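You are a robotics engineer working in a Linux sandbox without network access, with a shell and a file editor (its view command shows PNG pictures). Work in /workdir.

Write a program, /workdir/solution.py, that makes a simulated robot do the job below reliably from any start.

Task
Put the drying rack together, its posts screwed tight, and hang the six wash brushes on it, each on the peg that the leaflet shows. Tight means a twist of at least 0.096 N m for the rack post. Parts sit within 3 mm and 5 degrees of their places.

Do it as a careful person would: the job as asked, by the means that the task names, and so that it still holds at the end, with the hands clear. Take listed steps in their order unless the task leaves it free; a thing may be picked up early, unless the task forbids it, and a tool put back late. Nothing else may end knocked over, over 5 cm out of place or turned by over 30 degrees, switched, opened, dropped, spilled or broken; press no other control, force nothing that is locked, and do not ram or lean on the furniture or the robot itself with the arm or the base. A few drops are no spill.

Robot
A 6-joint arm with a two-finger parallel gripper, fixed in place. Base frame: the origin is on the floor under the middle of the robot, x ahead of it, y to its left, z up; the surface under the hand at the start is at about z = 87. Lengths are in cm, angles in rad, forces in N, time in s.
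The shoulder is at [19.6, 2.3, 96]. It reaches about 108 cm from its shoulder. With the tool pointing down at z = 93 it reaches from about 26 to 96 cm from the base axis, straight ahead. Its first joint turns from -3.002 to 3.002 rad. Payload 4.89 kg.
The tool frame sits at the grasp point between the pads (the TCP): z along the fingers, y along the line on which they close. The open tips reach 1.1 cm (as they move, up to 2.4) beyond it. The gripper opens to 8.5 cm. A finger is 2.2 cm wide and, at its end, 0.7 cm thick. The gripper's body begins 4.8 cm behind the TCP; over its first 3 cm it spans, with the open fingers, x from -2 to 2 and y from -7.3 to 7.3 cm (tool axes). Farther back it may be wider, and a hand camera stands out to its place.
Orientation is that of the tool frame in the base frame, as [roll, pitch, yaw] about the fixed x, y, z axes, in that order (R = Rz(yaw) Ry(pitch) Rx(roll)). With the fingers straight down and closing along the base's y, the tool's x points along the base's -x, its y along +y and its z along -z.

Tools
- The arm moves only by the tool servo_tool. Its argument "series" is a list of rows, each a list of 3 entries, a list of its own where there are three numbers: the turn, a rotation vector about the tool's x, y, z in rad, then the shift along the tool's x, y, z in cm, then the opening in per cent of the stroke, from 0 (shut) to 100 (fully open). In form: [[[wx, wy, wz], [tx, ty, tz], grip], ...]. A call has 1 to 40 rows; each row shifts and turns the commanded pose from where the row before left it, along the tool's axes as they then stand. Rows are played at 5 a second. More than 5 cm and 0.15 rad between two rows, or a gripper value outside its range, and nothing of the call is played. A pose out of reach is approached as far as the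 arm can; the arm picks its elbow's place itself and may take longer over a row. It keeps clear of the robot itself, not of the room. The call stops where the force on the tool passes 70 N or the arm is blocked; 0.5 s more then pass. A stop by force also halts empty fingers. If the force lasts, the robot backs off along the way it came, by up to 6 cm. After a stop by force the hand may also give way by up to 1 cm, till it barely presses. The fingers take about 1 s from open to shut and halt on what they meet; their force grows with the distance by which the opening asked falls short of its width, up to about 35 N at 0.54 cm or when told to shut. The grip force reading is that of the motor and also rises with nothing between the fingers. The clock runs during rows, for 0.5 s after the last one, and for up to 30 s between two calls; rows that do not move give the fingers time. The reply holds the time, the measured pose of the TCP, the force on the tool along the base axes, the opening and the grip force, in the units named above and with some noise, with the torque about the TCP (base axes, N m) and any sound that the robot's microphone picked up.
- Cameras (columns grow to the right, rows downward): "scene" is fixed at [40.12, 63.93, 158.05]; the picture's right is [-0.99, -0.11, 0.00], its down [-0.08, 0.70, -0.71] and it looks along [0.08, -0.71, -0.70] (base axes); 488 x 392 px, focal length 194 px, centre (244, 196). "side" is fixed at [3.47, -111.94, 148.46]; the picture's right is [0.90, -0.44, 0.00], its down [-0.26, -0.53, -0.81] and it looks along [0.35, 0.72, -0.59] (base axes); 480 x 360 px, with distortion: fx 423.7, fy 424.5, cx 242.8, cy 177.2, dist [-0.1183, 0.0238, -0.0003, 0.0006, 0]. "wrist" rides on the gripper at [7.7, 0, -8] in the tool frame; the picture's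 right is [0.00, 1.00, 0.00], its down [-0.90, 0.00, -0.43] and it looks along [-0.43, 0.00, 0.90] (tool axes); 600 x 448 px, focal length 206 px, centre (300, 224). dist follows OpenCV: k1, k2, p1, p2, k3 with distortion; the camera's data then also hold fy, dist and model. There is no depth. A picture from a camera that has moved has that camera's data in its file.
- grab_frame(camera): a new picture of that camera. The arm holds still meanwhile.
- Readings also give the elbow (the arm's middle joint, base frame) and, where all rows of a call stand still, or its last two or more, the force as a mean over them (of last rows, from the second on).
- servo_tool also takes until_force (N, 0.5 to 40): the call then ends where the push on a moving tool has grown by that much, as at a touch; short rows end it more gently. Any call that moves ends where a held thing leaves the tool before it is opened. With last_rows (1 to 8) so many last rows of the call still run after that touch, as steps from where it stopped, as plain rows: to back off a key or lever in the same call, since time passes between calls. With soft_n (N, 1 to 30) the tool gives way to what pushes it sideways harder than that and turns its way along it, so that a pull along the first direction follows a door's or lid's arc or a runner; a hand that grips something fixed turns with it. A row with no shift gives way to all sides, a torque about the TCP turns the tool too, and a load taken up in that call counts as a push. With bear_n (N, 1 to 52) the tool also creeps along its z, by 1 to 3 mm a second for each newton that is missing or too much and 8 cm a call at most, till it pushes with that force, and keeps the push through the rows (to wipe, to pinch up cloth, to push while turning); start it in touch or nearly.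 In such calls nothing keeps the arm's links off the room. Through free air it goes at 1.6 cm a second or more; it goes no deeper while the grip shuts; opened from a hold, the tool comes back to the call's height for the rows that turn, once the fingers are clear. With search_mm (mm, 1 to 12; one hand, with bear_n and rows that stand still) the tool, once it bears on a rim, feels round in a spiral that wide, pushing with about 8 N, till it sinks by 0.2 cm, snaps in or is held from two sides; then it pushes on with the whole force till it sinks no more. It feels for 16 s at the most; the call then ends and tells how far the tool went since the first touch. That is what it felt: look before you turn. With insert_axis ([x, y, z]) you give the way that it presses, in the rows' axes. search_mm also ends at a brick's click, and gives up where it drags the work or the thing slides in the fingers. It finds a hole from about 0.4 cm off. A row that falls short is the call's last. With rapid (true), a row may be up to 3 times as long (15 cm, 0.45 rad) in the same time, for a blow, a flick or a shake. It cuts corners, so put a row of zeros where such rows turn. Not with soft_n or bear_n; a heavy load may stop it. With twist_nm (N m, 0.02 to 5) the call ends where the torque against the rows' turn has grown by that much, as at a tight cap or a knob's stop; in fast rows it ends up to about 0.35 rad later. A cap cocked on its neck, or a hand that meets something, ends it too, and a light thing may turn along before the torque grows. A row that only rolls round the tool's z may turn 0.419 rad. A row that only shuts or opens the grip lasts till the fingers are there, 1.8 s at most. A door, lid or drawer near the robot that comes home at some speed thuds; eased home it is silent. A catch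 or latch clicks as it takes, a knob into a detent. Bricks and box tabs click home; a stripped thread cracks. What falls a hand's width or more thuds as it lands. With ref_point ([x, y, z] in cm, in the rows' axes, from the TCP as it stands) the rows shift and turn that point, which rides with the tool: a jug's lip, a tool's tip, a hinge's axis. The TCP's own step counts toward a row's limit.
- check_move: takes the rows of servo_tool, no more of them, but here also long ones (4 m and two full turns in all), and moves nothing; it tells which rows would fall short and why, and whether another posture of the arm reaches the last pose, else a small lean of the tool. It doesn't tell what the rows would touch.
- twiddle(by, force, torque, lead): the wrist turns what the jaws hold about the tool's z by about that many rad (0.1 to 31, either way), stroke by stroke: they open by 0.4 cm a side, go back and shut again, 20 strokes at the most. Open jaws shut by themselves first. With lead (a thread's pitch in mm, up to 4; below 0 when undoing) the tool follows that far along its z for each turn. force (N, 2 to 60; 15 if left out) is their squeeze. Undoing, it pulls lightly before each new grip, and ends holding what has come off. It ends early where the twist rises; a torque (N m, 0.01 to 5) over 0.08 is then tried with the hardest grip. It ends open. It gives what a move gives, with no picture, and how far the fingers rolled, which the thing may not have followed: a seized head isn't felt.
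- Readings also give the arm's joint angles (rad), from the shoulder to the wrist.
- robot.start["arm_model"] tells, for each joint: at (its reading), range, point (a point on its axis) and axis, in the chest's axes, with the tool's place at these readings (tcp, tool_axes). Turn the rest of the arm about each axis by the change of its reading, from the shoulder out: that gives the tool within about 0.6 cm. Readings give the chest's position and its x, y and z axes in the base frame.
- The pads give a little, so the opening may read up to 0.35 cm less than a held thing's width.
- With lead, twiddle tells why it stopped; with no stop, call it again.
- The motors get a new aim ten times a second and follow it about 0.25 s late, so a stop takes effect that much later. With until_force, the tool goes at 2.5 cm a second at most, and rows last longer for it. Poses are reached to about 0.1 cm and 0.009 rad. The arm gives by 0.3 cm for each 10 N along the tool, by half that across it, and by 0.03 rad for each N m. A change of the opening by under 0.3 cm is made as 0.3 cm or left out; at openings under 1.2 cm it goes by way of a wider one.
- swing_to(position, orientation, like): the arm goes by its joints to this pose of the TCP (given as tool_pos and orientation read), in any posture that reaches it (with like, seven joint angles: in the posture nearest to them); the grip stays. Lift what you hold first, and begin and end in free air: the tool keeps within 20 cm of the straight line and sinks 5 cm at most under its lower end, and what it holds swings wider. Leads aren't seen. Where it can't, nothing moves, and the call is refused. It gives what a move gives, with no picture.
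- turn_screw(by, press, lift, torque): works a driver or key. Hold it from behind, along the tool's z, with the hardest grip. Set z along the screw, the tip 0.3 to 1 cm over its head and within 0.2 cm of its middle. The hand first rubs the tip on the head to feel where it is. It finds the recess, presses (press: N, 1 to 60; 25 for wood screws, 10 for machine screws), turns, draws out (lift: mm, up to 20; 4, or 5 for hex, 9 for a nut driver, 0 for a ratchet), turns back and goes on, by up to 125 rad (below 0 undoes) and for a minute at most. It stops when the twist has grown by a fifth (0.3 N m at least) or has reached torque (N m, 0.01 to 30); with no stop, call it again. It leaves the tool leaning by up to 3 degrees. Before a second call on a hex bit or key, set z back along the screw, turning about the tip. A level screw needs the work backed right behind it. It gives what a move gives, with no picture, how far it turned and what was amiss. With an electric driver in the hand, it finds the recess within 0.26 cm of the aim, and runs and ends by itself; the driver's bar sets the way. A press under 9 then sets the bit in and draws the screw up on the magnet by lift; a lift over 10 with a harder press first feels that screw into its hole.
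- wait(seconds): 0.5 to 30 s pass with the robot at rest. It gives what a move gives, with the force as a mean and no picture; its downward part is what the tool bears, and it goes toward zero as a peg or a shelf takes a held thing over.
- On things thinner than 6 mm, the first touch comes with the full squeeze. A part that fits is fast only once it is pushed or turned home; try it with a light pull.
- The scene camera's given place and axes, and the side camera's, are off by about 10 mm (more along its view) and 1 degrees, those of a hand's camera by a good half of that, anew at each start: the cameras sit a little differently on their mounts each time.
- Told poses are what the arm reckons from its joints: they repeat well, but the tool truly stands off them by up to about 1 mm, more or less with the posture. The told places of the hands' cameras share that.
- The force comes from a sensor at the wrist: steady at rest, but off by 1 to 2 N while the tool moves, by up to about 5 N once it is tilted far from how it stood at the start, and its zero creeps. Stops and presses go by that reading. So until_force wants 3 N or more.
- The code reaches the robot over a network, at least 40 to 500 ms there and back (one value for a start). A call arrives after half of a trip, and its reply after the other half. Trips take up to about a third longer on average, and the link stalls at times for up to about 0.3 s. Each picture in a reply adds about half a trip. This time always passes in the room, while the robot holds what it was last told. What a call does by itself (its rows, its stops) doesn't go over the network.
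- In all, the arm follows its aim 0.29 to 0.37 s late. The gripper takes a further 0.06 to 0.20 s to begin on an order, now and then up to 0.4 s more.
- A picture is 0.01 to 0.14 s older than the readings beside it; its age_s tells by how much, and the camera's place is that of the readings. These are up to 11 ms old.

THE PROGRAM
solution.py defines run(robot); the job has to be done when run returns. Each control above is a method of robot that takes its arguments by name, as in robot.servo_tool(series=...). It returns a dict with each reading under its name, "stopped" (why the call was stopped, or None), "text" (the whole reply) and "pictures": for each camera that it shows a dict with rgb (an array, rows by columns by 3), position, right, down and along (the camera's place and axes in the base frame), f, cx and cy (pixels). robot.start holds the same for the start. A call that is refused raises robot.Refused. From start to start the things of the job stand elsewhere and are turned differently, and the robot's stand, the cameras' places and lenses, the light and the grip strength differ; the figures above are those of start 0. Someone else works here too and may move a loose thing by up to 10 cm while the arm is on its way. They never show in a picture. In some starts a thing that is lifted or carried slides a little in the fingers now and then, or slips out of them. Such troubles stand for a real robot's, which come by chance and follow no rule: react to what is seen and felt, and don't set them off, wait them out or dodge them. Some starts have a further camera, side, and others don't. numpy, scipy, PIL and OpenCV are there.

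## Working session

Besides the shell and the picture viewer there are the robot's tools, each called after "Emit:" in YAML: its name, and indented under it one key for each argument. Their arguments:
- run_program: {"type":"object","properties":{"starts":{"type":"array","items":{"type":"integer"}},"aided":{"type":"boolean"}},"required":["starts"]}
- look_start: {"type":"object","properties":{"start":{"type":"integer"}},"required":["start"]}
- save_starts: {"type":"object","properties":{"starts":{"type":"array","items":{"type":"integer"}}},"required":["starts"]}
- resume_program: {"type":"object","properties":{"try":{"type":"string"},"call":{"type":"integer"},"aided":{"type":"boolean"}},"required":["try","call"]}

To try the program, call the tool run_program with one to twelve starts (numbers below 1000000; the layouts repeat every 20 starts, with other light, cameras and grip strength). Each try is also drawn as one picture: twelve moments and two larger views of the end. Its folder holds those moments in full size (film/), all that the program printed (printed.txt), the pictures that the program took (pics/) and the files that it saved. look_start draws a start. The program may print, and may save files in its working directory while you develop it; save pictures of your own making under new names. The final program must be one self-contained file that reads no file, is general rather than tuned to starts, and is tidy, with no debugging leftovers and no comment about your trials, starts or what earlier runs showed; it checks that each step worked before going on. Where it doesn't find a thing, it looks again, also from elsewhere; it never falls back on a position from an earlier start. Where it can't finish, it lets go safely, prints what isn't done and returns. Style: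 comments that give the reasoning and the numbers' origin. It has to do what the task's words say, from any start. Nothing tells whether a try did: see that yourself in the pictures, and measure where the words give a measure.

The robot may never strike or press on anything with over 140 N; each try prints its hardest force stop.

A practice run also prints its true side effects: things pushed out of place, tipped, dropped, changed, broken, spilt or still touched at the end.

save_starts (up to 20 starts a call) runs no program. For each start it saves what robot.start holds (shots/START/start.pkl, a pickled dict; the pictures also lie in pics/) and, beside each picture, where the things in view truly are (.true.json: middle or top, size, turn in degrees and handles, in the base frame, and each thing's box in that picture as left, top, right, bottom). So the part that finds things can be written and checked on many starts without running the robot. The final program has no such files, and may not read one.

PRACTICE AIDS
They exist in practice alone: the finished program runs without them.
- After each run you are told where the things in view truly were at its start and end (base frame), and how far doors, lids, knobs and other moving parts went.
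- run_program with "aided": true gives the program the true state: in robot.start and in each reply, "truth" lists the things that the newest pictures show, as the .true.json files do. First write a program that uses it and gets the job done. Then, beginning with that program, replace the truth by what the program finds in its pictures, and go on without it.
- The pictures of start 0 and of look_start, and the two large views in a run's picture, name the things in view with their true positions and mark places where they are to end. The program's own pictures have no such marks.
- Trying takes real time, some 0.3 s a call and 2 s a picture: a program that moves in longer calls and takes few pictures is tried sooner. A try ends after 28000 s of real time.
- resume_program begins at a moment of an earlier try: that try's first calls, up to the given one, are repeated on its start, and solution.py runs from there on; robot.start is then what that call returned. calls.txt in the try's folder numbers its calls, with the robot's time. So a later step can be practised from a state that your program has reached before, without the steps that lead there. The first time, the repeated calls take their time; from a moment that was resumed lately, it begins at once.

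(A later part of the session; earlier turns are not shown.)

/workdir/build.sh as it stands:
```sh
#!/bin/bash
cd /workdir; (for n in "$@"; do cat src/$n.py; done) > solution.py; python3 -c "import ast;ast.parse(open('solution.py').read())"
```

```bash
cd /workdir; md5sum solution.py my/final_083.py; wc -l src/*.py; ls tools | tail -30; cat dev.sh; cat tools/tidy.sh
```

```text
75c310ce19015f60d660572b6ac237f3  solution.py
75c310ce19015f60d660572b6ac237f3  my/final_083.py
    95 src/a_geom.py
   180 src/b_arm.py
   126 src/c_search.py
   401 src/c_vision.py
   186 src/d_parts.py
   128 src/e_room.py
    35 src/exp_head.py
   418 src/f_bench.py
   638 src/g_job.py
    65 src/x_dev.py
    16 src/x_exp.py
    18 src/y1.py
    33 src/y10.py
    18 src/y11.py
     7 src/y12.py
     7 src/y13.py
    33 src/y14.py
    39 src/y15.py
    15 src/y16.py
    52 src/y17.py
    36 src/y18.py
    14 src/y19.py
    26 src/y2.py
     9 src/y20.py
    25 src/y3.py
    27 src/y4.py
    22 src/y5.py
    29 src/y6.py
    19 src/y7.py
    11 src/y8.py
     5 src/y9.py
     1 src/z_arg.py
    14 src/z_res.py
  2748 total
t79.py
t8.py
t80.py
t81.py
t82.py
t83.py
t84.py
t85.py
t86.py
t87.py
t88.py
t89.py
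t9.py
t90.py
t91.py
t92.py
t93.py
t94.py
t95.py
t96.py
t97.py
t98.py
t99.py
t_082.py
tidy.sh
v1.py
v2.py
v3.py
v4.py
z.py
#!/bin/bash
cd /workdir; ./build.sh a_geom b_arm c_vision c_search d_parts e_room f_bench g_job x_dev "$@"
#!/bin/bash
cd /workdir && ./build.sh a_geom b_arm c_vision c_search d_parts e_room f_bench g_job && awk 'length>120{print FILENAME": "FNR}' solution.py; python3 - <<'P'
import ast,re,collections
s=open('/workdir/solution.py').read()
t=ast.parse(s)
words=collections.Counter(re.findall(r'[A-Za-z_]\w*',s))
names=set()
for n in ast.walk(t):
    if isinstance(n,(ast.FunctionDef,ast.ClassDef)): names.add(n.name)
    if isinstance(n,ast.Name) and isinstance(n.ctx,ast.Store): names.add(n.id)
    if isinstance(n,ast.Attribute) and isinstance(n.ctx,ast.Store): names.add(n.attr)
    if isinstance(n,ast.alias): names.add(n.asname or n.name)
print('once:',[n for n in names if words[n]<2],'odd:',[l for l in s.splitlines() if re.search(r'truth|open\(|pickle|TODO|debug|start \d|layout',l)],len(s.splitlines()))
P
md5sum solution.py
```

```bash
cd /workdir; cat src/g_job.py
```

```text
# ---------------------------------------------------------------------------------------------
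# Handling: taking a thing, bringing it to its seat, and letting go.
# ---------------------------------------------------------------------------------------------
class Handler(Bench):
    """A berth is a list of poses that a thing is to go through, the last being its seat."""

    def drawn_back(self, T, distance):
        """The pose drawn back along the fingers. Where the arm is too short for that, the hand leans."""
        back = T @ shift(z=-distance)
        for away in (0.0, 0.1, 0.2):
            leaning = pose(back[:3, 3]) @ self.outward(back[:3, 3], away) @ pose(turn=back[:3, :3])
            q = self.arm.chain.joints(leaning)
            if q is not None and q[2] > 0.4:
                break
        return leaning

    def free_grips(self, thing, T, grips):
        """The grips that the hand can take on a thing at T; tight ones come last."""
        grips = [grip for grip in grips if (T @ grip.T)[2, 2] < -0.6]  # from above, within 53 degrees
        rooms = {width: self.room(thing, width=width, loaded=False) for width in {grip.opening for grip in grips}}
        gaps = [min(rooms[grip.opening].gap(T @ grip.T, self.drawn_back(T @ grip.T, grip.clear)), 0.4)
                for grip in grips]
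        return [grips[k] for k in np.argsort(np.negative(gaps), kind="stable") if gaps[k] > 0.12]

    def rough_grips(self, thing):
        """Grips from above, all along a flat thing, however it lies."""
        part, frame, grips = thing.part, level(0, 0, self.table, heading(thing.T)), []
        places = part.edges.place
        for along, deep in itertools.product(part.middle[0] + 1.9 * np.array([0, 1, -1, 2, -2, 3, -3]), (True, False)):
            piece = apply(inv(frame) @ thing.T, places[np.abs(places[:, 0] - along) < 1.1])  # what the pads cover
            if np.abs(along - part.middle[0]) < np.ptp(places[:, 0]) / 2 - 0.8:
                (x, y, z), (_, width, height) = (piece.min(0) + piece.max(0)) / 2, np.ptp(piece, axis=0)
                tips = (x, y, max(z - 0.25 - deep * min(height / 2, 1.0), 0.13))
                grips += [Grip(tips, width, round(width + 1.2, 1), lean, flip, frame=inv(thing.T) @ frame, rough=True)
                          for lean in (*LEANS, 0.7, -0.7) for flip in FLIPS]
        return grips

    def berth_for(self, thing, grip, hold, berths, reserve=0.0):
        """The first of the berths at which the hand has room to bring the thing and to draw back."""
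        room = self.room(thing, width=grip.opening, loaded=False)
        room.reserve = reserve
        for k, berth in enumerate(berths):
            hands = [T @ hold for T in berth]
            if room.gap(*hands, self.drawn_back(hands[-1], grip.clear)) > reserve:
                return k
        return None

    def serving(self, thing, grips, berths):
        """The grips that serve at a berth; first those that leave play for a slide in the fingers."""
        return (grip for reserve in (0.1, 0.02) for grip in grips
                if self.berth_for(thing, grip, grip.T, berths, reserve) is not None)

    def approach(self, T, grips):
        """Bring the open hand before a thing at T, for the first of these grips that a way leads to."""
        for grip in grips:
            if abs(self.arm.width - grip.opening) > 0.25:
                self.arm.fingers(grip.opening)
            way = self.way_to(self.drawn_back(T @ grip.T, grip.clear))
            if way:
                self.arm.go(*way)
                return grip
        return None

    def take(self, thing, berths, grips=None):
        """Grip a thing, if possible in a way that serves at a berth, after a last close look."""
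        name, free = thing.part.name, self.free_grips(thing, thing.T, grips or thing.part.grips)
        rough = self.free_grips(thing, thing.T, self.rough_grips(thing)) if thing in self.flat else []
        choice = [grip for kind in (self.serving(thing, free, berths), free, rough)
                  for grip in sorted(kind, key=thing.tried.count)]
        choice.sort(key=lambda grip: sum(norm(grip.place - place) < 1.1 for place in thing.missed))
        grip = self.approach(thing.T, choice)
        if grip is None:
            thing.lost = True
            self.drag_clear(thing)
            raise Trouble("the fingers can't get at the %s as it lay" % name)
        thing.tried.append(grip)  # a further try takes another grip, and so has another view
        view = self.snap()
        found = self.measure(thing, thing.T, [view], IN_PLANE)
        if not found.good:  # the height of a thing that fell is known only to 0.2 cm
            found = self.measure(thing, thing.T, [view], (0.4, 0.15, 0.01, 0.04))
        if not found.good:
            thing.lost = True
            raise Trouble("the %s is not where it was" % name)
        self.settle(thing, found.T)
        at = thing.T @ grip.T
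        thing.missed.append(grip.place)
        if self.room(thing, width=grip.opening).gap(at) < 0.05:
            raise Trouble("the %s lies too close to something for this grip" % name)
        thing.lost, thing.tight = True, False  # until it is in the hand: a failed grip may shift it
        self.arm.go(self.drawn_back(at, grip.clear - 1.0), stride=1.0)
        if self.arm.feel(at, 6.0, stride=0.5) and apart(self.arm.T, at) > 0.3:
            raise Trouble("the fingers met something %.1f cm before the %s" % (apart(self.arm.T, at), name))
        self.shut_hand(thing, grip)

    def drag_clear(self, thing):
        """Draw a lying thing sideways, away from what it lies against, with the finger tips resting
        on it. A post rolls under them and goes half as far, so they start as far back as they can."""
        part, along = thing.part, thing.T[:3, np.argmax(thing.part.size)]
        if thing is self.base or abs(along[2]) > 0.5:
            return
        top = apply(thing.T, part.edges.place)[:, 2].max() + tip_reach(self.arm.fingers(1.4))
        room, side = self.room(thing), unit(np.cross(along, Z))
        away = max((side, -side), key=lambda way: room.distances(
            frame_points(part.blocks(pose(1.5 * way) @ thing.T)))[1:].min())
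        for back, flip in itertools.product((0.7, 0.0), FLIPS):
            at = pose(np.r_[thing.middle[:2], top] - back * away) @ hand_turn(bearing(away) + flip)
            drag = pose((1.8 + 2 * back) * away)
            way = room.gap(at, drag @ at) > -0.05 and self.way_to(raised(at, 1.5))
            if way:
                self.arm.go(*way)
                self.arm.feel(raised(at, self.table + tip_reach(1.4) - top), 4.0)
                pressed = raised(self.arm.T, -0.15)
                self.arm.play(self.arm.route([pressed, drag @ pressed], stride=0.15), settle=3)
                return self.lift(3.0)

    def shut_hand(self, thing, grip):
        width = self.arm.fingers(grip.shut)
        if grip.rough and width > 0.3:
            grip.width = width
        if abs(width - grip.width) > 0.35:
            self.arm.fingers(grip.opening)
            raise Trouble("the fingers shut to %.1f cm on the %s" % (width, thing.part.name))
        self.held, self.grip, self.hold = thing, grip, inv(thing.T) @ self.arm.T
        thing.lost, thing.seat, thing.missed = False, None, []

    def lift(self, height):
        self.arm.go(raised(self.arm.aim, height), stride=0.7)

    def lift_off(self, height):
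        """Lift the held thing off its place. It can slide in the fingers and stay behind, on its pin
        or among its neighbours, so before it is carried it is looked at, and lifted by what it lacks."""
        def lowest():
            return apply(self.held.T, self.held.part.edges.place)[:, 2].min()

        wanted = lowest() + height
        self.lift(height)
        for _ in range(0 if self.grip.rough else 3):
            self.regard_held(self.snap())
            if lowest() > wanted - 0.5:
                break
            self.lift(wanted - lowest())

    def hold_lost(self):
        """Whether the held thing is gone. The pads' give makes a held thing read up to 0.35 cm narrower."""
        return self.arm.emptied or self.arm.width < self.grip.width - 0.35

    def open_hand(self):
        self.held.T, self.held.lost, self.held = self.arm.T @ inv(self.hold), True, None
        self.arm.fingers(self.grip.opening)

    def let_go(self):
        self.open_hand()
        self.arm.go(self.drawn_back(self.arm.aim, self.grip.clear), stride=1.0)

    def regard_held(self, view):
        """See how the thing sits in the fingers: it can slide along the pads and turn between them.
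        So near the camera a long slide is beyond one fit's reach, and is tried step by step downward."""
        if self.hold_lost():
            raise Trouble("it slipped out of the fingers")
        T, pads = view.hand @ inv(self.hold), self.hold @ shift(z=1.5)
        guesses = [(T, (0.15, 0.06, 0.05, 0.006, 0.015, 0.01))]
        guesses += [(raised(T, -drop), (0.25, 0.08, 0.3, 0.01, 0.025, 0.02)) for drop in np.arange(0.2, 3, 0.5)]
        guesses += [(T, (far, 0.1, far, 0.015, 0.2 * far, 0.02)) for far in (0.5, 1.2, 2.5)]
        found = self.follow(self.held, [view], guesses, pads)
        if not found.good:  # its heavy end may have swung down
            guesses += [(raised(T @ pads @ spin(Y, angle) @ inv(pads), -drop), (0.4, 0.2, 0.4, 0.04, 0.08, 0.04))
                        for angle in (0.15, -0.15, 0.3, -0.3, 0.45, -0.45) for drop in (0.0, 0.5)]
            found = self.follow(self.held, [view], guesses, pads)
        if found.score < 0.4:
            name = self.held.part.name
            self.set_down()
            raise Trouble("the %s can't be made out in the fingers" % name)
        self.held.T, self.hold = found.T, inv(found.T) @ view.hand

    def regard_host(self, host, views):
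        """See where the base or the rail is now. True if it is seen."""
        base, rail = self.base, self.rail
        if host is base:
            found = self.follow(base, views, [(base.T, (far, 0, 0, 0.08 * far)) for far in (0.08, 0.3, 1.0)])
            if found.good:
                self.settle(base, found.T)
            return found.good
        # The whole rack tells where its rail is, even if the fingers hide that. The rail itself
        # tells how far the brushes have tipped it: it can go the whole way at one touch.
        rack = self.measure(base, base.T, views, (0.2, 0.2, 0.1, 0.004, 0.004, 0.01), RAIL_SEAT)
        guesses = [(rack.T @ rail.seat, (0.03, 0.03, 0.02, 0.02, 0.001, 0.002))]
        guesses += [(rack.T @ tipped_seat(tip), (0.03, 0.06, 0.12, 0.02, 0.001, 0.002))
                    for tip in np.linspace(0, RAIL_PLAY, 3)]
        found = self.follow(rail, views, guesses, SHOULDER_FRONT)
        if rack.good or found.good:
            rail.T = found.T
            rail.seat = tipped_seat(np.clip(step_between(rack.T @ RAIL_SEAT, found.T)[3], 0, RAIL_PLAY))
        return rack.good or found.good

    def bring(self, thing, host, seats, stand_offs, lift, low_over=None, **pace):
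        """Bring a thing to the last stand-off before one of its seats on the host, and return that
        seat. At each stand-off one view shows both the thing and the host, so that the errors of
        the camera and of the arm cancel."""
        def berths():
            return [[host.T @ shift(*offset) @ seat for offset in [*stand_offs, (0, 0, 0)]] for seat in seats]

        if not self.held:
            self.take(thing, berths())
            self.lift_off(lift)
        k = None if self.grip.rough else self.berth_for(thing, self.grip, self.hold, berths())
        if k is None:
            self.set_down(lambda T: any(self.serving(thing, self.free_grips(thing, T, thing.part.grips), berths())))
            raise Trouble("the %s has to be taken another way" % thing.part.name)
        if low_over is not None and (self.arm.T @ inv(self.hold))[2, 3] < self.table + 6:
            # Carry it low over the table, and raise it only in front of the rack.
            via = self.base.T @ low_over @ self.hold
            if self.room().gap(via) > 0.5 and self.way_to(via):
                self.travel(via)
        last = len(stand_offs) - 1
        for stage in [*range(last + 1), last, last]:
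            self.travel(berths()[k][stage] @ self.hold, **pace)
            view = self.snap()
            self.regard_held(view)
            # A hand on its side, as it stands a fallen post up, sees too little of the base to doubt it.
            if not self.regard_host(host, [view]) and (host is self.rail or lean(view.hand @ DOWN) < 0.9):
                self.base.lost = True
                raise Trouble("the %s is not where it was" % host.part.name)
            error = step_between(berths()[k][stage], thing.T)
            if stage == last and norm(error[:3]) < 0.25 and norm(error[3:]) < 0.03:
                break
        self.arm.go(berths()[k][last] @ self.hold, stride=0.5)
        # The arm's least turn, 0.009 rad, moves a post's foot by 0.13 cm: make up for it by a shift.
        for _ in range(2):
            error = np.array(stand_offs[last]) - self.offset(host, seats[k])
            if norm(error) > 0.07:
                self.arm.go(pose(host.T[:3, :3] @ error) @ self.arm.aim)
        return seats[k]

    def offset(self, host, seat):
        """Where the held thing is, from its seat, in the host's axes."""
        return (inv(host.T) @ self.arm.T @ inv(self.hold))[:3, 3] - seat[:3, 3]

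    def lower(self, seat, enough):
        """Lower the held thing onto its seat on the base, by feel. If it stops higher than `enough`
        it bears on a rim: then rub it round in small circles till it drops in, or take it up again."""
        start, high = self.arm.aim, self.offset(self.base, seat)[2]
        bottom = raised(start, -high - 0.5)
        for radius in (0.0, 0.2, 0.35, 0.5):  # friction takes 0.1 cm off each
            if radius:
                pressed = raised(start, self.arm.T[2, 3] - start[2, 3] - 0.17)  # the arm gives this much at 5 N
                self.arm.play([shift(x, y) @ pressed for x, y in circle(0, 0, radius)[::2]] + [pressed])
            self.arm.feel(bottom, 9.0, stride=0.2)
            high = self.offset(self.base, seat)[2]
            if high < enough:
                return
        self.arm.go(start, stride=0.5)
        raise Trouble("the %s stopped %.1f cm over its seat" % (self.held.part.name, high))

    def set_down(self, serves=lambda T: True):
        """Lay the held thing on a free patch of table, if possible in a pose that serves."""
        part, rough, room = self.held.part, self.grip.rough, self.room(width=self.grip.opening)
        poses = [level(x, y, 0, yaw + np.pi / 2) @ pose(-apply(rest, part.middle) * (1, 1, 0)) @ rest
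                 for rest in (part.rests[0], np.eye(4)) for y in (-13, -17, -10, -20, -1)
                 for x in (0, -5, 5, -10, 10) for yaw in ROUND]
        # Other people's things lie to the right of the patch where the parts were laid out.
< truncated lines 263-359 >
...                          for brush, seat in zip(self.brushes, BRUSH_SEATS))
        for thing, place in zip(self.things, places):
            thing.T = place
        return fine

    def best_stand(self, sliding, space=2.2):
        """The nearest place for the base where it faces the front, leaves space for the fingers
        round the other things, and has its studs in reach. If it is to slide, the way must be free."""
        now, room = inv(self.desk) @ self.base.T, self.room(self.base, loaded=False)

        def gap(T):
            return room.distances(frame_points(BASE.blocks(self.desk @ T)[:1]))[3:].min()

        def cost(T):
            return (apart(T, now) + 10 * abs(np.sin(heading(T) - heading(now)))
                    + 20 * max(self.shortfall(self.desk @ T) + 0.6, 0) + 6 * max(space - gap(T), 0))

        # The leaflet may stand askew by a quarter: the more to a side, the more to the front.
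        stands = [level(x, y, 0, yaw) for x in np.arange(-10, 11.0) for y in np.arange(-14, 0.1, 0.5)
                  for yaw in np.arange(-6, 7) * 0.1 if y <= -0.25 * abs(x) - 12.2 * abs(yaw) - 0.4]
        least = min(0.7, gap(now)) - 0.1
        for T in sorted(stands, key=cost):
            between = [now @ nudge(step_between(now, T) * s) for s in np.linspace(0, 1, 8)[1:-1]] if sliding else []
            if gap(T) > 0.7 and all(gap(step) > least for step in between) and self.workable(self.desk @ T):
                return self.desk @ T
        return self.desk

    def turn_base(self):
        """The brushes can't be hung from the leaflet's side, so the recesses must face the front."""
        base = self.base
        self.know(base)
        if not self.held and base.T[2, 3] < self.table + 0.35 and base.T[:3, 1] @ self.desk[:3, 1] > 0.94:
            return
        goal = self.best_stand(False)
        if not self.held:
            self.take(base, [[raised(goal, CARRY), goal]])
        # It is turned in front of its place, clear of the leaflet, the way round that the wrist
        # allows. It can tip in the fingers, so it is looked at, and levelled, stage by stage.
        start, (x, y, _) = self.on_table(self.arm.T @ inv(self.hold)), apply(self.desk, (0, -7.5, 0))
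        yaws = [heading(T @ inv(self.hold)) for T in self.arm.way(start @ self.hold, goal @ self.hold, swing=1.1)]
        for T in [start, *(level(x, y, self.table, yaw) for yaw in [heading(start), *yaws]), goal]:
            for _ in range(2):
                self.arm.go(raised(T, CARRY) @ self.hold, stride=1.0, swing=0.08)
                self.regard_held(self.snap())
                if lean(base.T) < 0.04:
                    break
        self.arm.go(raised(goal, CARRY) @ self.hold, stride=1.0)
        self.arm.feel(raised(goal, -0.6) @ self.hold, 12.0)  # the base weighs 10 N
        self.leave_base()

    def draw_base(self):
        """Slide the base, with its dishes, nearer if a stud is out of reach."""
        base = self.base
        for _ in range(3):
            self.know(base)
            if self.shortfall(base.T) < 0.5 or any(post.tight for post in self.posts):
                return
            goal = self.best_stand(True)
            if self.shortfall(goal) > self.shortfall(base.T) - 0.5:
                return
            self.slide_base(goal)

    def slide_base(self, goal):
        self.take(self.base, [[goal]], FILLED_BASE_GRIPS)
        try:
            self.arm.feel(goal @ self.hold, 30.0, stride=0.5)
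        finally:
            self.leave_base()

    def leave_base(self):
        base = self.base
        self.let_go()
        self.settle(base, self.on_table(base.T))
        if not self.regard_host(base, self.look(base.middle, 20, (0, 0.8, -0.8))):
            base.lost = True
            raise Trouble("the base is not where it was put")

    # The parts, in the leaflet's order.

    def put_dish(self, k):
        dish, seat = self.dishes[k], DISH_SEATS[k]
        self.know(dish)
        if self.seated(dish, seat):
            return
        seats = sorted((seat, seat @ spin(Z, np.pi)), key=lambda T: -(self.base.T @ T)[:3, 0] @ dish.T[:3, 0])
        # Over its recess the dish hides that recess's ends, so the first look is from in front of it.
        self.lower(self.bring(dish, self.base, seats, [(0, -4.5, 2.0), (0, 0, 1.6)], 2.0), 0.3)
        self.let_go()
        self.confirm(dish, seat, [self.snap()])

    def put_post(self, k):
        post, seat = self.posts[k], POST_SEATS[k]
        self.know(post)
        if post.tight and self.seated(post, seat):
            return
        # If it has rolled between the base and the leaflet, it takes 5 cm to draw it out and grip it.
        x, y, z = apply(inv(self.base.T), post.middle)
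        if abs(x) < 18 and 4 < y < 8 and z < BASE_TOP and not (self.held or self.free_grips(post, post.T, POST.grips)):
            self.slide_base(self.best_stand(True, 5.0))
        # Before it is screwed, the post rests 0.45 cm over its seat; on top of the stud, 1.25 cm.
        if self.held or POST.astray(post.T, self.base.T @ raised(seat, 0.3)) > 1.2:
            seats = [seat @ spin(Z, turn - np.pi / 2) for turn in ROUND]
            # It is carried 5.7 cm over the table: should it slide by 2 cm, it still clears pins and studs.
            # And it goes at 4 cm a second: the slower it lands if it slips, the likelier it stays standing.
            self.lower(self.bring(post, self.base, seats, [(-1.5, 0, 3.7), (0, 0, 2.2)], 4.5, stride=0.8), 0.85)
            if lean(self.arm.T @ DOWN) > 0.04:
                self.let_go()
                raise Trouble("the post stands on its stud, and has to be taken from above")
        else:
            self.take(post, [], POST.grips[:len(ROUND)])
        self.screw(post, self.base.T @ seat)
        views = self.look(apply(post.T, (0, 0, 10)), 24, (0.5, -0.5, 0, 1.0, -1.0), -0.6)
        self.confirm(post, seat, views, (0.4, 0, 0, 0))

    def screw(self, post, stud):
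        """Centre the hand over the stud, and turn the post that it holds there until it is tight."""
        post.T, post.lost, self.held = stud, True, None
        self.arm.fingers(2.8)
        self.arm.go(level(*stud[:2, 3], self.arm.aim[2, 3], heading(self.arm.aim)) @ DOWN, stride=0.5)
        for _ in range(2):  # the thread has four turns of 1 mm, and a call rolls three
            self.arm.adopt(self.robot.twiddle(by=31, force=25, torque=TWIST, lead=1.0))
            post.tight = "torque asked" in self.arm.stopped
            if post.tight:
                break
        self.arm.fingers(3.6)
        self.arm.go(self.drawn_back(self.arm.aim, stud[2, 3] + POST_TOP + 3.8 - self.arm.aim[2, 3]), stride=1.0)
        if not post.tight:
            raise Trouble("the post does not come tight")

    def put_rail(self):
        rail, seat = self.rail, RAIL_SEAT
        self.know(rail)
        if self.seated(rail, seat):
            return
        self.bring(rail, self.base, [seat], [(0, -4.0, 2.8), (0, 0, 2.8)], 2.0, shift(0, -11, 2.5))
        self.lower(seat, 0.3)
        # The holes' play lets the brushes tip the rail by up to 5 degrees, unless it already bears
        # on the pins from behind. So draw it forward by that play, 0.13 cm, before letting go.
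        here, forward = self.arm.T, pose(-0.15 * self.base.T[:3, 1])
        self.arm.go(raised(here, 0.25), forward @ raised(here, 0.25), forward @ raised(here, 0.03), stride=0.1)
        self.let_go()
        self.confirm(rail, seat, [self.snap()])

    def hang_brush(self, k):
        brush, rail, seat = self.brushes[k], self.rail, BRUSH_SEATS[k]
        hung = raised(seat, -EYE_PLAY)
        self.know(brush)
        if brush.seat is not None:
            return
        if not self.held and apart(brush.T, rail.T @ hung) < 1.7:  # somewhere along its peg
            return self.square_brush(brush, hung, self.face_brush(brush, hung), 0.3)
        self.bring(brush, rail, [seat], [(0, -3.6, 0), (0, -2.5, 0)], 2.0, level(PEGS[k] / 2, -7.0, 3.0, np.pi / 2))
        start = self.arm.aim
        self.arm.feel(pose(-self.offset(rail, seat)[1] * rail.T[:3, 1]) @ start, 3.0, stride=0.2)
        if self.offset(rail, seat)[1] < -0.3:
            self.arm.go(start, stride=0.5)
            raise Trouble("the %s met the peg's knob" % brush.part.name)
        self.arm.go(raised(self.arm.aim, 0.07 - EYE_PLAY), stride=0.1)
        self.let_go()
        self.square_brush(brush, hung, self.grip, 0.2)

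    def check_brush(self, k):
        """A brush that slips from the fingers can strike those that hang, so each gets a second look."""
        self.brushes[k].seat = None
        self.hang_brush(k)

    def face_brush(self, brush, seat):
        """Bring the open hand before a brush on its peg, and return the grip that it is ready for."""
        place = self.rail.T @ seat
        grip = self.approach(place, self.serving(brush, brush.part.grips, [[place]]))
        if grip is None:
            raise Trouble("the hand can't get before the %s" % brush.part.name)
        return grip

    def regard_hung(self, brush, seat):
        """By how much a brush on its peg has slid to the front, and turned. As the peg fixes its
        height, a view from just before it tells these to 0.1 cm and 0.025 rad."""
        view = self.snap()
        self.settle(brush, self.rail.T @ seat)
        self.regard_host(self.rail, [view])
        place, doubts = self.rail.T @ seat, [(0.05, 0.06, 0.4, 0.1, 0.04, 0.02), (0.08, 0.08, 1.2, 0.3, 0.1, 0.04)]
        near, far = (self.measure(brush, place, [view], doubt, np.eye(4)) for doubt in doubts)
        found = far if far.score > near.score + 0.05 else near
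        brush.T, brush.lost = found.T, not found.good
        if brush.lost:
            raise Trouble("the %s is not seen on its peg" % brush.part.name)
        return apply(inv(place) @ found.T, (-3, 0, 0))[2], step_between(place, found.T)[3]

    def square_brush(self, brush, seat, grip, slack):
        """If the brush before the hand has slid or turned on its peg, take it again, which turns it
        square, and move it most of the way back: the measure has its error, too."""
        slid, turned = self.regard_hung(brush, seat)
        if lean(self.rail.T) > 0.04:  # about half of the task's 5 degrees
            self.level_rail()
            grip = self.face_brush(brush, seat)
            slid, turned = self.regard_hung(brush, seat)
        if abs(slid) > slack or abs(turned) > 0.07:
            here, there = (self.rail.T @ seat @ shift(z=share * slid) @ grip.T for share in (1.0, 0.2))
            self.arm.go(here, stride=0.7)
            self.shut_hand(brush, grip)
            self.arm.go(raised(here, 0.25), raised(there, 0.25), raised(there, 0.07), stride=0.1)
            self.let_go()
            slid, turned = self.regard_hung(brush, seat)
        if abs(slid) > 0.35 or abs(turned) > 0.09:
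            raise Trouble("the %s does not hang square" % brush.part.name)
        brush.seat = RAIL_SEAT @ seat

    def level_rail(self):
        """With each touch of a brush the rail creeps back on the posts, and tips. Its lower edge is
        then hindmost, so a nudge from behind, with the side of the fingers, rights it."""
        tips, back = tip_reach(self.arm.fingers(1.4)), self.base.T[:3, 1]
        for x, side, tilt in itertools.product((0, -3.8, 3.8), (-np.pi / 2, np.pi / 2), (0, 0.3, -0.3)):
            edge = self.base.T @ RAIL_SEAT @ shift(x, RAIL_HALF + 1.1, -0.4)  # a finger is 2.2 cm wide
            at = edge @ spin(Y, tilt) @ hand_turn(side) @ shift(z=-tips)
            behind = pose(1.5 * back) @ at
            way = self.room(self.rail).gap(at) > 0.5 and self.way_to(behind)
            if way:
                self.arm.go(*way)
                self.arm.feel(pose(-0.25 * back) @ at, 3.0, stride=0.1)
                self.arm.go(behind, stride=1.0)
                self.rail.T, self.rail.seat = self.base.T @ RAIL_SEAT, RAIL_SEAT
                return

    def inspect(self):
        """Look the rack over from two sides, with the hand well clear of it. What is not seen in
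        its place is to be done again. The brushes hide the posts, but the rail vouches for those."""
        target = apply(self.base.T, (0, 0, 11))
        front = self.from_front(target)
        views = [view for side in (0.45, -0.45)
                 for view in self.look(target, 27, front + side * np.array([1, 0.5, 1.6, 0]), -0.6)]
        self.regard_host(self.base, views)
        for thing in self.things:
            if thing.seat is not None and not (thing in self.posts and self.rail.seat is not None):
                fits = [self.measure(thing, thing.T, [view], (0.3, 0.2, 0.03, 0.03)) for view in views]
                there = [found.good and thing.part.astray(found.T, thing.T) < 0.8 for found in fits if found.count > 60]
                if there and not any(there):
                    thing.seat, thing.lost = None, True

    def attempt(self, name, step, *details):
        """Try a step until it works. Each try begins with what is known by then."""
        for count in range(10):
            try:
                if count:
                    self.recover()
                if count % 4 == 3:
                    self.empty_hand()  # to take the thing afresh, in another way
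                step(*details)
                return True
            except (Trouble, self.robot.Refused, ValueError) as trouble:  # the last: a fit with nothing to go by
                print("%s: %s" % (name, trouble))
                if isinstance(trouble, Missing):
                    break
        return False

    def assemble(self):
        """Go through the leaflet's steps. Only a brush can be left out without harm to the rest."""
        frame = [("turn the base", self.turn_base), ("left dish", self.put_dish, 0), ("right dish", self.put_dish, 1),
                 ("draw the base near", self.draw_base), ("right post", self.put_post, 1),
                 ("left post", self.put_post, 0), ("rail", self.put_rail)]
        brushes = [(part.name, self.hang_brush, k) for k, part in enumerate(BRUSHES)]
        for step in frame + brushes + [(name, self.check_brush, k) for name, _, k in brushes[::-1]]:
            if not self.attempt(*step):
                self.attempt("let go", self.empty_hand)
                if step in frame:
                    return

    def work(self):
        parts = [*self.dishes, *self.posts, self.rail, *self.brushes]
        if self.attempt("find the desk", self.find_desk) and self.attempt("survey", self.survey):
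            for _ in range(3):
                self.assemble()
                self.attempt("inspect", self.inspect)
                if all(thing.seat is not None for thing in parts):
                    break
        missing = [thing.part.name for thing in parts if thing.seat is None]
        print("Not in place: %s." % ", ".join(missing) if missing else "The rack is built, and the brushes hang on it.")


def run(robot):
    Job(robot).work()
```

```bash
cd /workdir; sed -n 255,365p src/g_job.py
```

```text
    def set_down(self, serves=lambda T: True):
        """Lay the held thing on a free patch of table, if possible in a pose that serves."""
        part, rough, room = self.held.part, self.grip.rough, self.room(width=self.grip.opening)
        poses = [level(x, y, 0, yaw + np.pi / 2) @ pose(-apply(rest, part.middle) * (1, 1, 0)) @ rest
                 for rest in (part.rests[0], np.eye(4)) for y in (-13, -17, -10, -20, -1)
                 for x in (0, -5, 5, -10, 10) for yaw in ROUND]
        # Other people's things lie to the right of the patch where the parts were laid out.
        poses = [self.desk @ T for T in poses if apply(T, part.edges.place)[:, 0].max() < 13.5]
        rolled = spin(X, np.arctan2(*self.held.T[2, 1:3]) if rough else 0.0)  # the fingers stay upright
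        hands = [(T, room.grounded(T @ rolled @ self.hold, self.table + 0.1)) for T in poses]
        gaps = [room.gap(hand, raised(hand, 3), hand @ shift(z=-5)) * (hand[2, 2] < -0.6) for _, hand in hands]
        ample = 3.0 if rough else 1.2  # half of it will do, if need be
        roomy = [hands[k] for k in np.argsort(np.less(gaps, ample), kind="stable") if gaps[k] > ample / 2]
        for _, hand in itertools.chain((pair for pair in roomy if serves(pair[0])), roomy):
            way = self.way_to(raised(hand, 3))
            if way:
                self.arm.go(*way)
                self.arm.feel(raised(hand, -1.5), 4.0)
                return self.ease_over() if rough and self.arm.width < part.size[2] + 0.3 else self.let_go()
        raise Trouble("there is no room to lay the %s down" % part.name)

    def ease_over(self):
        """Let go of a thing that stands on edge, and tip it onto its flat side with one finger.
        That finger rises as it pushes, or the thing would only slide along."""
        thing = self.held
        self.open_hand()
        start = self.room().grounded(self.arm.aim, self.table + thing.part.size[2] + 0.15)
        push = (self.grip.opening / 2 + thing.part.size[2] + 0.3) * (0.4 * Z - unit(thing.T[:3, 2] * (1, 1, 0)))
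        self.arm.go(start, pose(push) @ start, pose(push + 4 * Z) @ start, stride=0.4)

    def recover(self):
        """After trouble: note if the held thing is gone, and bring empty fingers clear."""
        self.arm.aim = self.arm.T.copy()
        if self.held and self.hold_lost():
            self.open_hand()
        room, back = self.room(), self.drawn_back(self.arm.aim, 5.0)
        if not self.held and room.gap(self.arm.aim) < 1.0 and room.gaps(back)[0] is not None:
            self.arm.play(self.arm.route([back], stride=1.0))

    def empty_hand(self):
        """Put down what the hand still holds: on a free patch, or else on whatever lies below it."""
        try:
            if self.held:
                self.set_down()
        except Trouble:
            self.recover()
            if self.held:
                self.arm.feel(raised(self.arm.aim, self.table - self.arm.aim[2, 3]), 4.0, stride=0.5)
                self.let_go()


# ---------------------------------------------------------------------------------------------
# The job.
# ---------------------------------------------------------------------------------------------
TWIST = 0.15  # N m: the task's 0.096 and half as much again, for the noise of the wrist's sensor
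CARRY = 2.6  # cm: the base just passes over the loose parts, and can't tip or fall far


class Job(Handler):
    def know(self, thing):
        """Make sure of the base's place, and of this thing's."""
        for one in (self.base, thing):
            if one.lost:
                self.find(one)

    def seated(self, thing, seat):
        """Whether a thing, where it was last seen, is within the task's 3 mm of a seat on the base."""
        if thing.seat is None and thing is not self.held and not thing.lost:
            if thing.part.astray(thing.T, self.base.T @ seat) < 0.3:
                thing.seat = seat
        return thing.seat is not None

    def confirm(self, thing, seat, views, doubt=IN_PLANE):
        """Check in these views that a thing that was just let go is on its seat on the base."""
        self.settle(thing, self.base.T @ seat)  # there it would hide some of the base
        self.regard_host(self.base, views)
        found = self.measure(thing, self.base.T @ seat, views, doubt)
        thing.T, thing.lost = found.T, not found.good
        if not self.seated(thing, seat):
            thing.lost = True
            raise Trouble("the %s is not seen in its place" % thing.part.name)

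    # The base.

    def shortfall(self, T):
        """By how much the farther stud of a base at T is out of reach for a hand that points down
        and brings the post."""
        chain = self.arm.chain
        far = max(norm(apply(T, (*stud, 0))[:2] - chain.foot[:2]) for stud in STUDS)
        return far - chain.radius(self.table + STUD_TOP + 1.0 + POST.grips[0].T[2, 3])

    def workable(self, T):
        """Whether, with the base at T, the hand would get at the dishes and the rail, and then,
        with the rack built, at the brushes."""
        def grips(thing):
            return self.free_grips(thing, thing.T, thing.part.grips)

        places = [thing.T for thing in self.things]
        self.settle(self.base, T)
        fine = all(thing.seat is not None or thing.lost or len(grips(thing)) > 3 for thing in (*self.dishes, self.rail))
        for thing, seat in zip((*self.dishes, *self.posts, self.rail), (*DISH_SEATS, *POST_SEATS, RAIL_SEAT)):
            thing.T = T @ seat
        fine = fine and all(brush.lost or any(self.serving(brush, grips(brush), [[self.rail.T @ seat]]))
                            for brush, seat in zip(self.brushes, BRUSH_SEATS))
        for thing, place in zip(self.things, places):
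            thing.T = place
        return fine

    def best_stand(self, sliding, space=2.2):
        """The nearest place for the base where it faces the front, leaves space for the fingers
```

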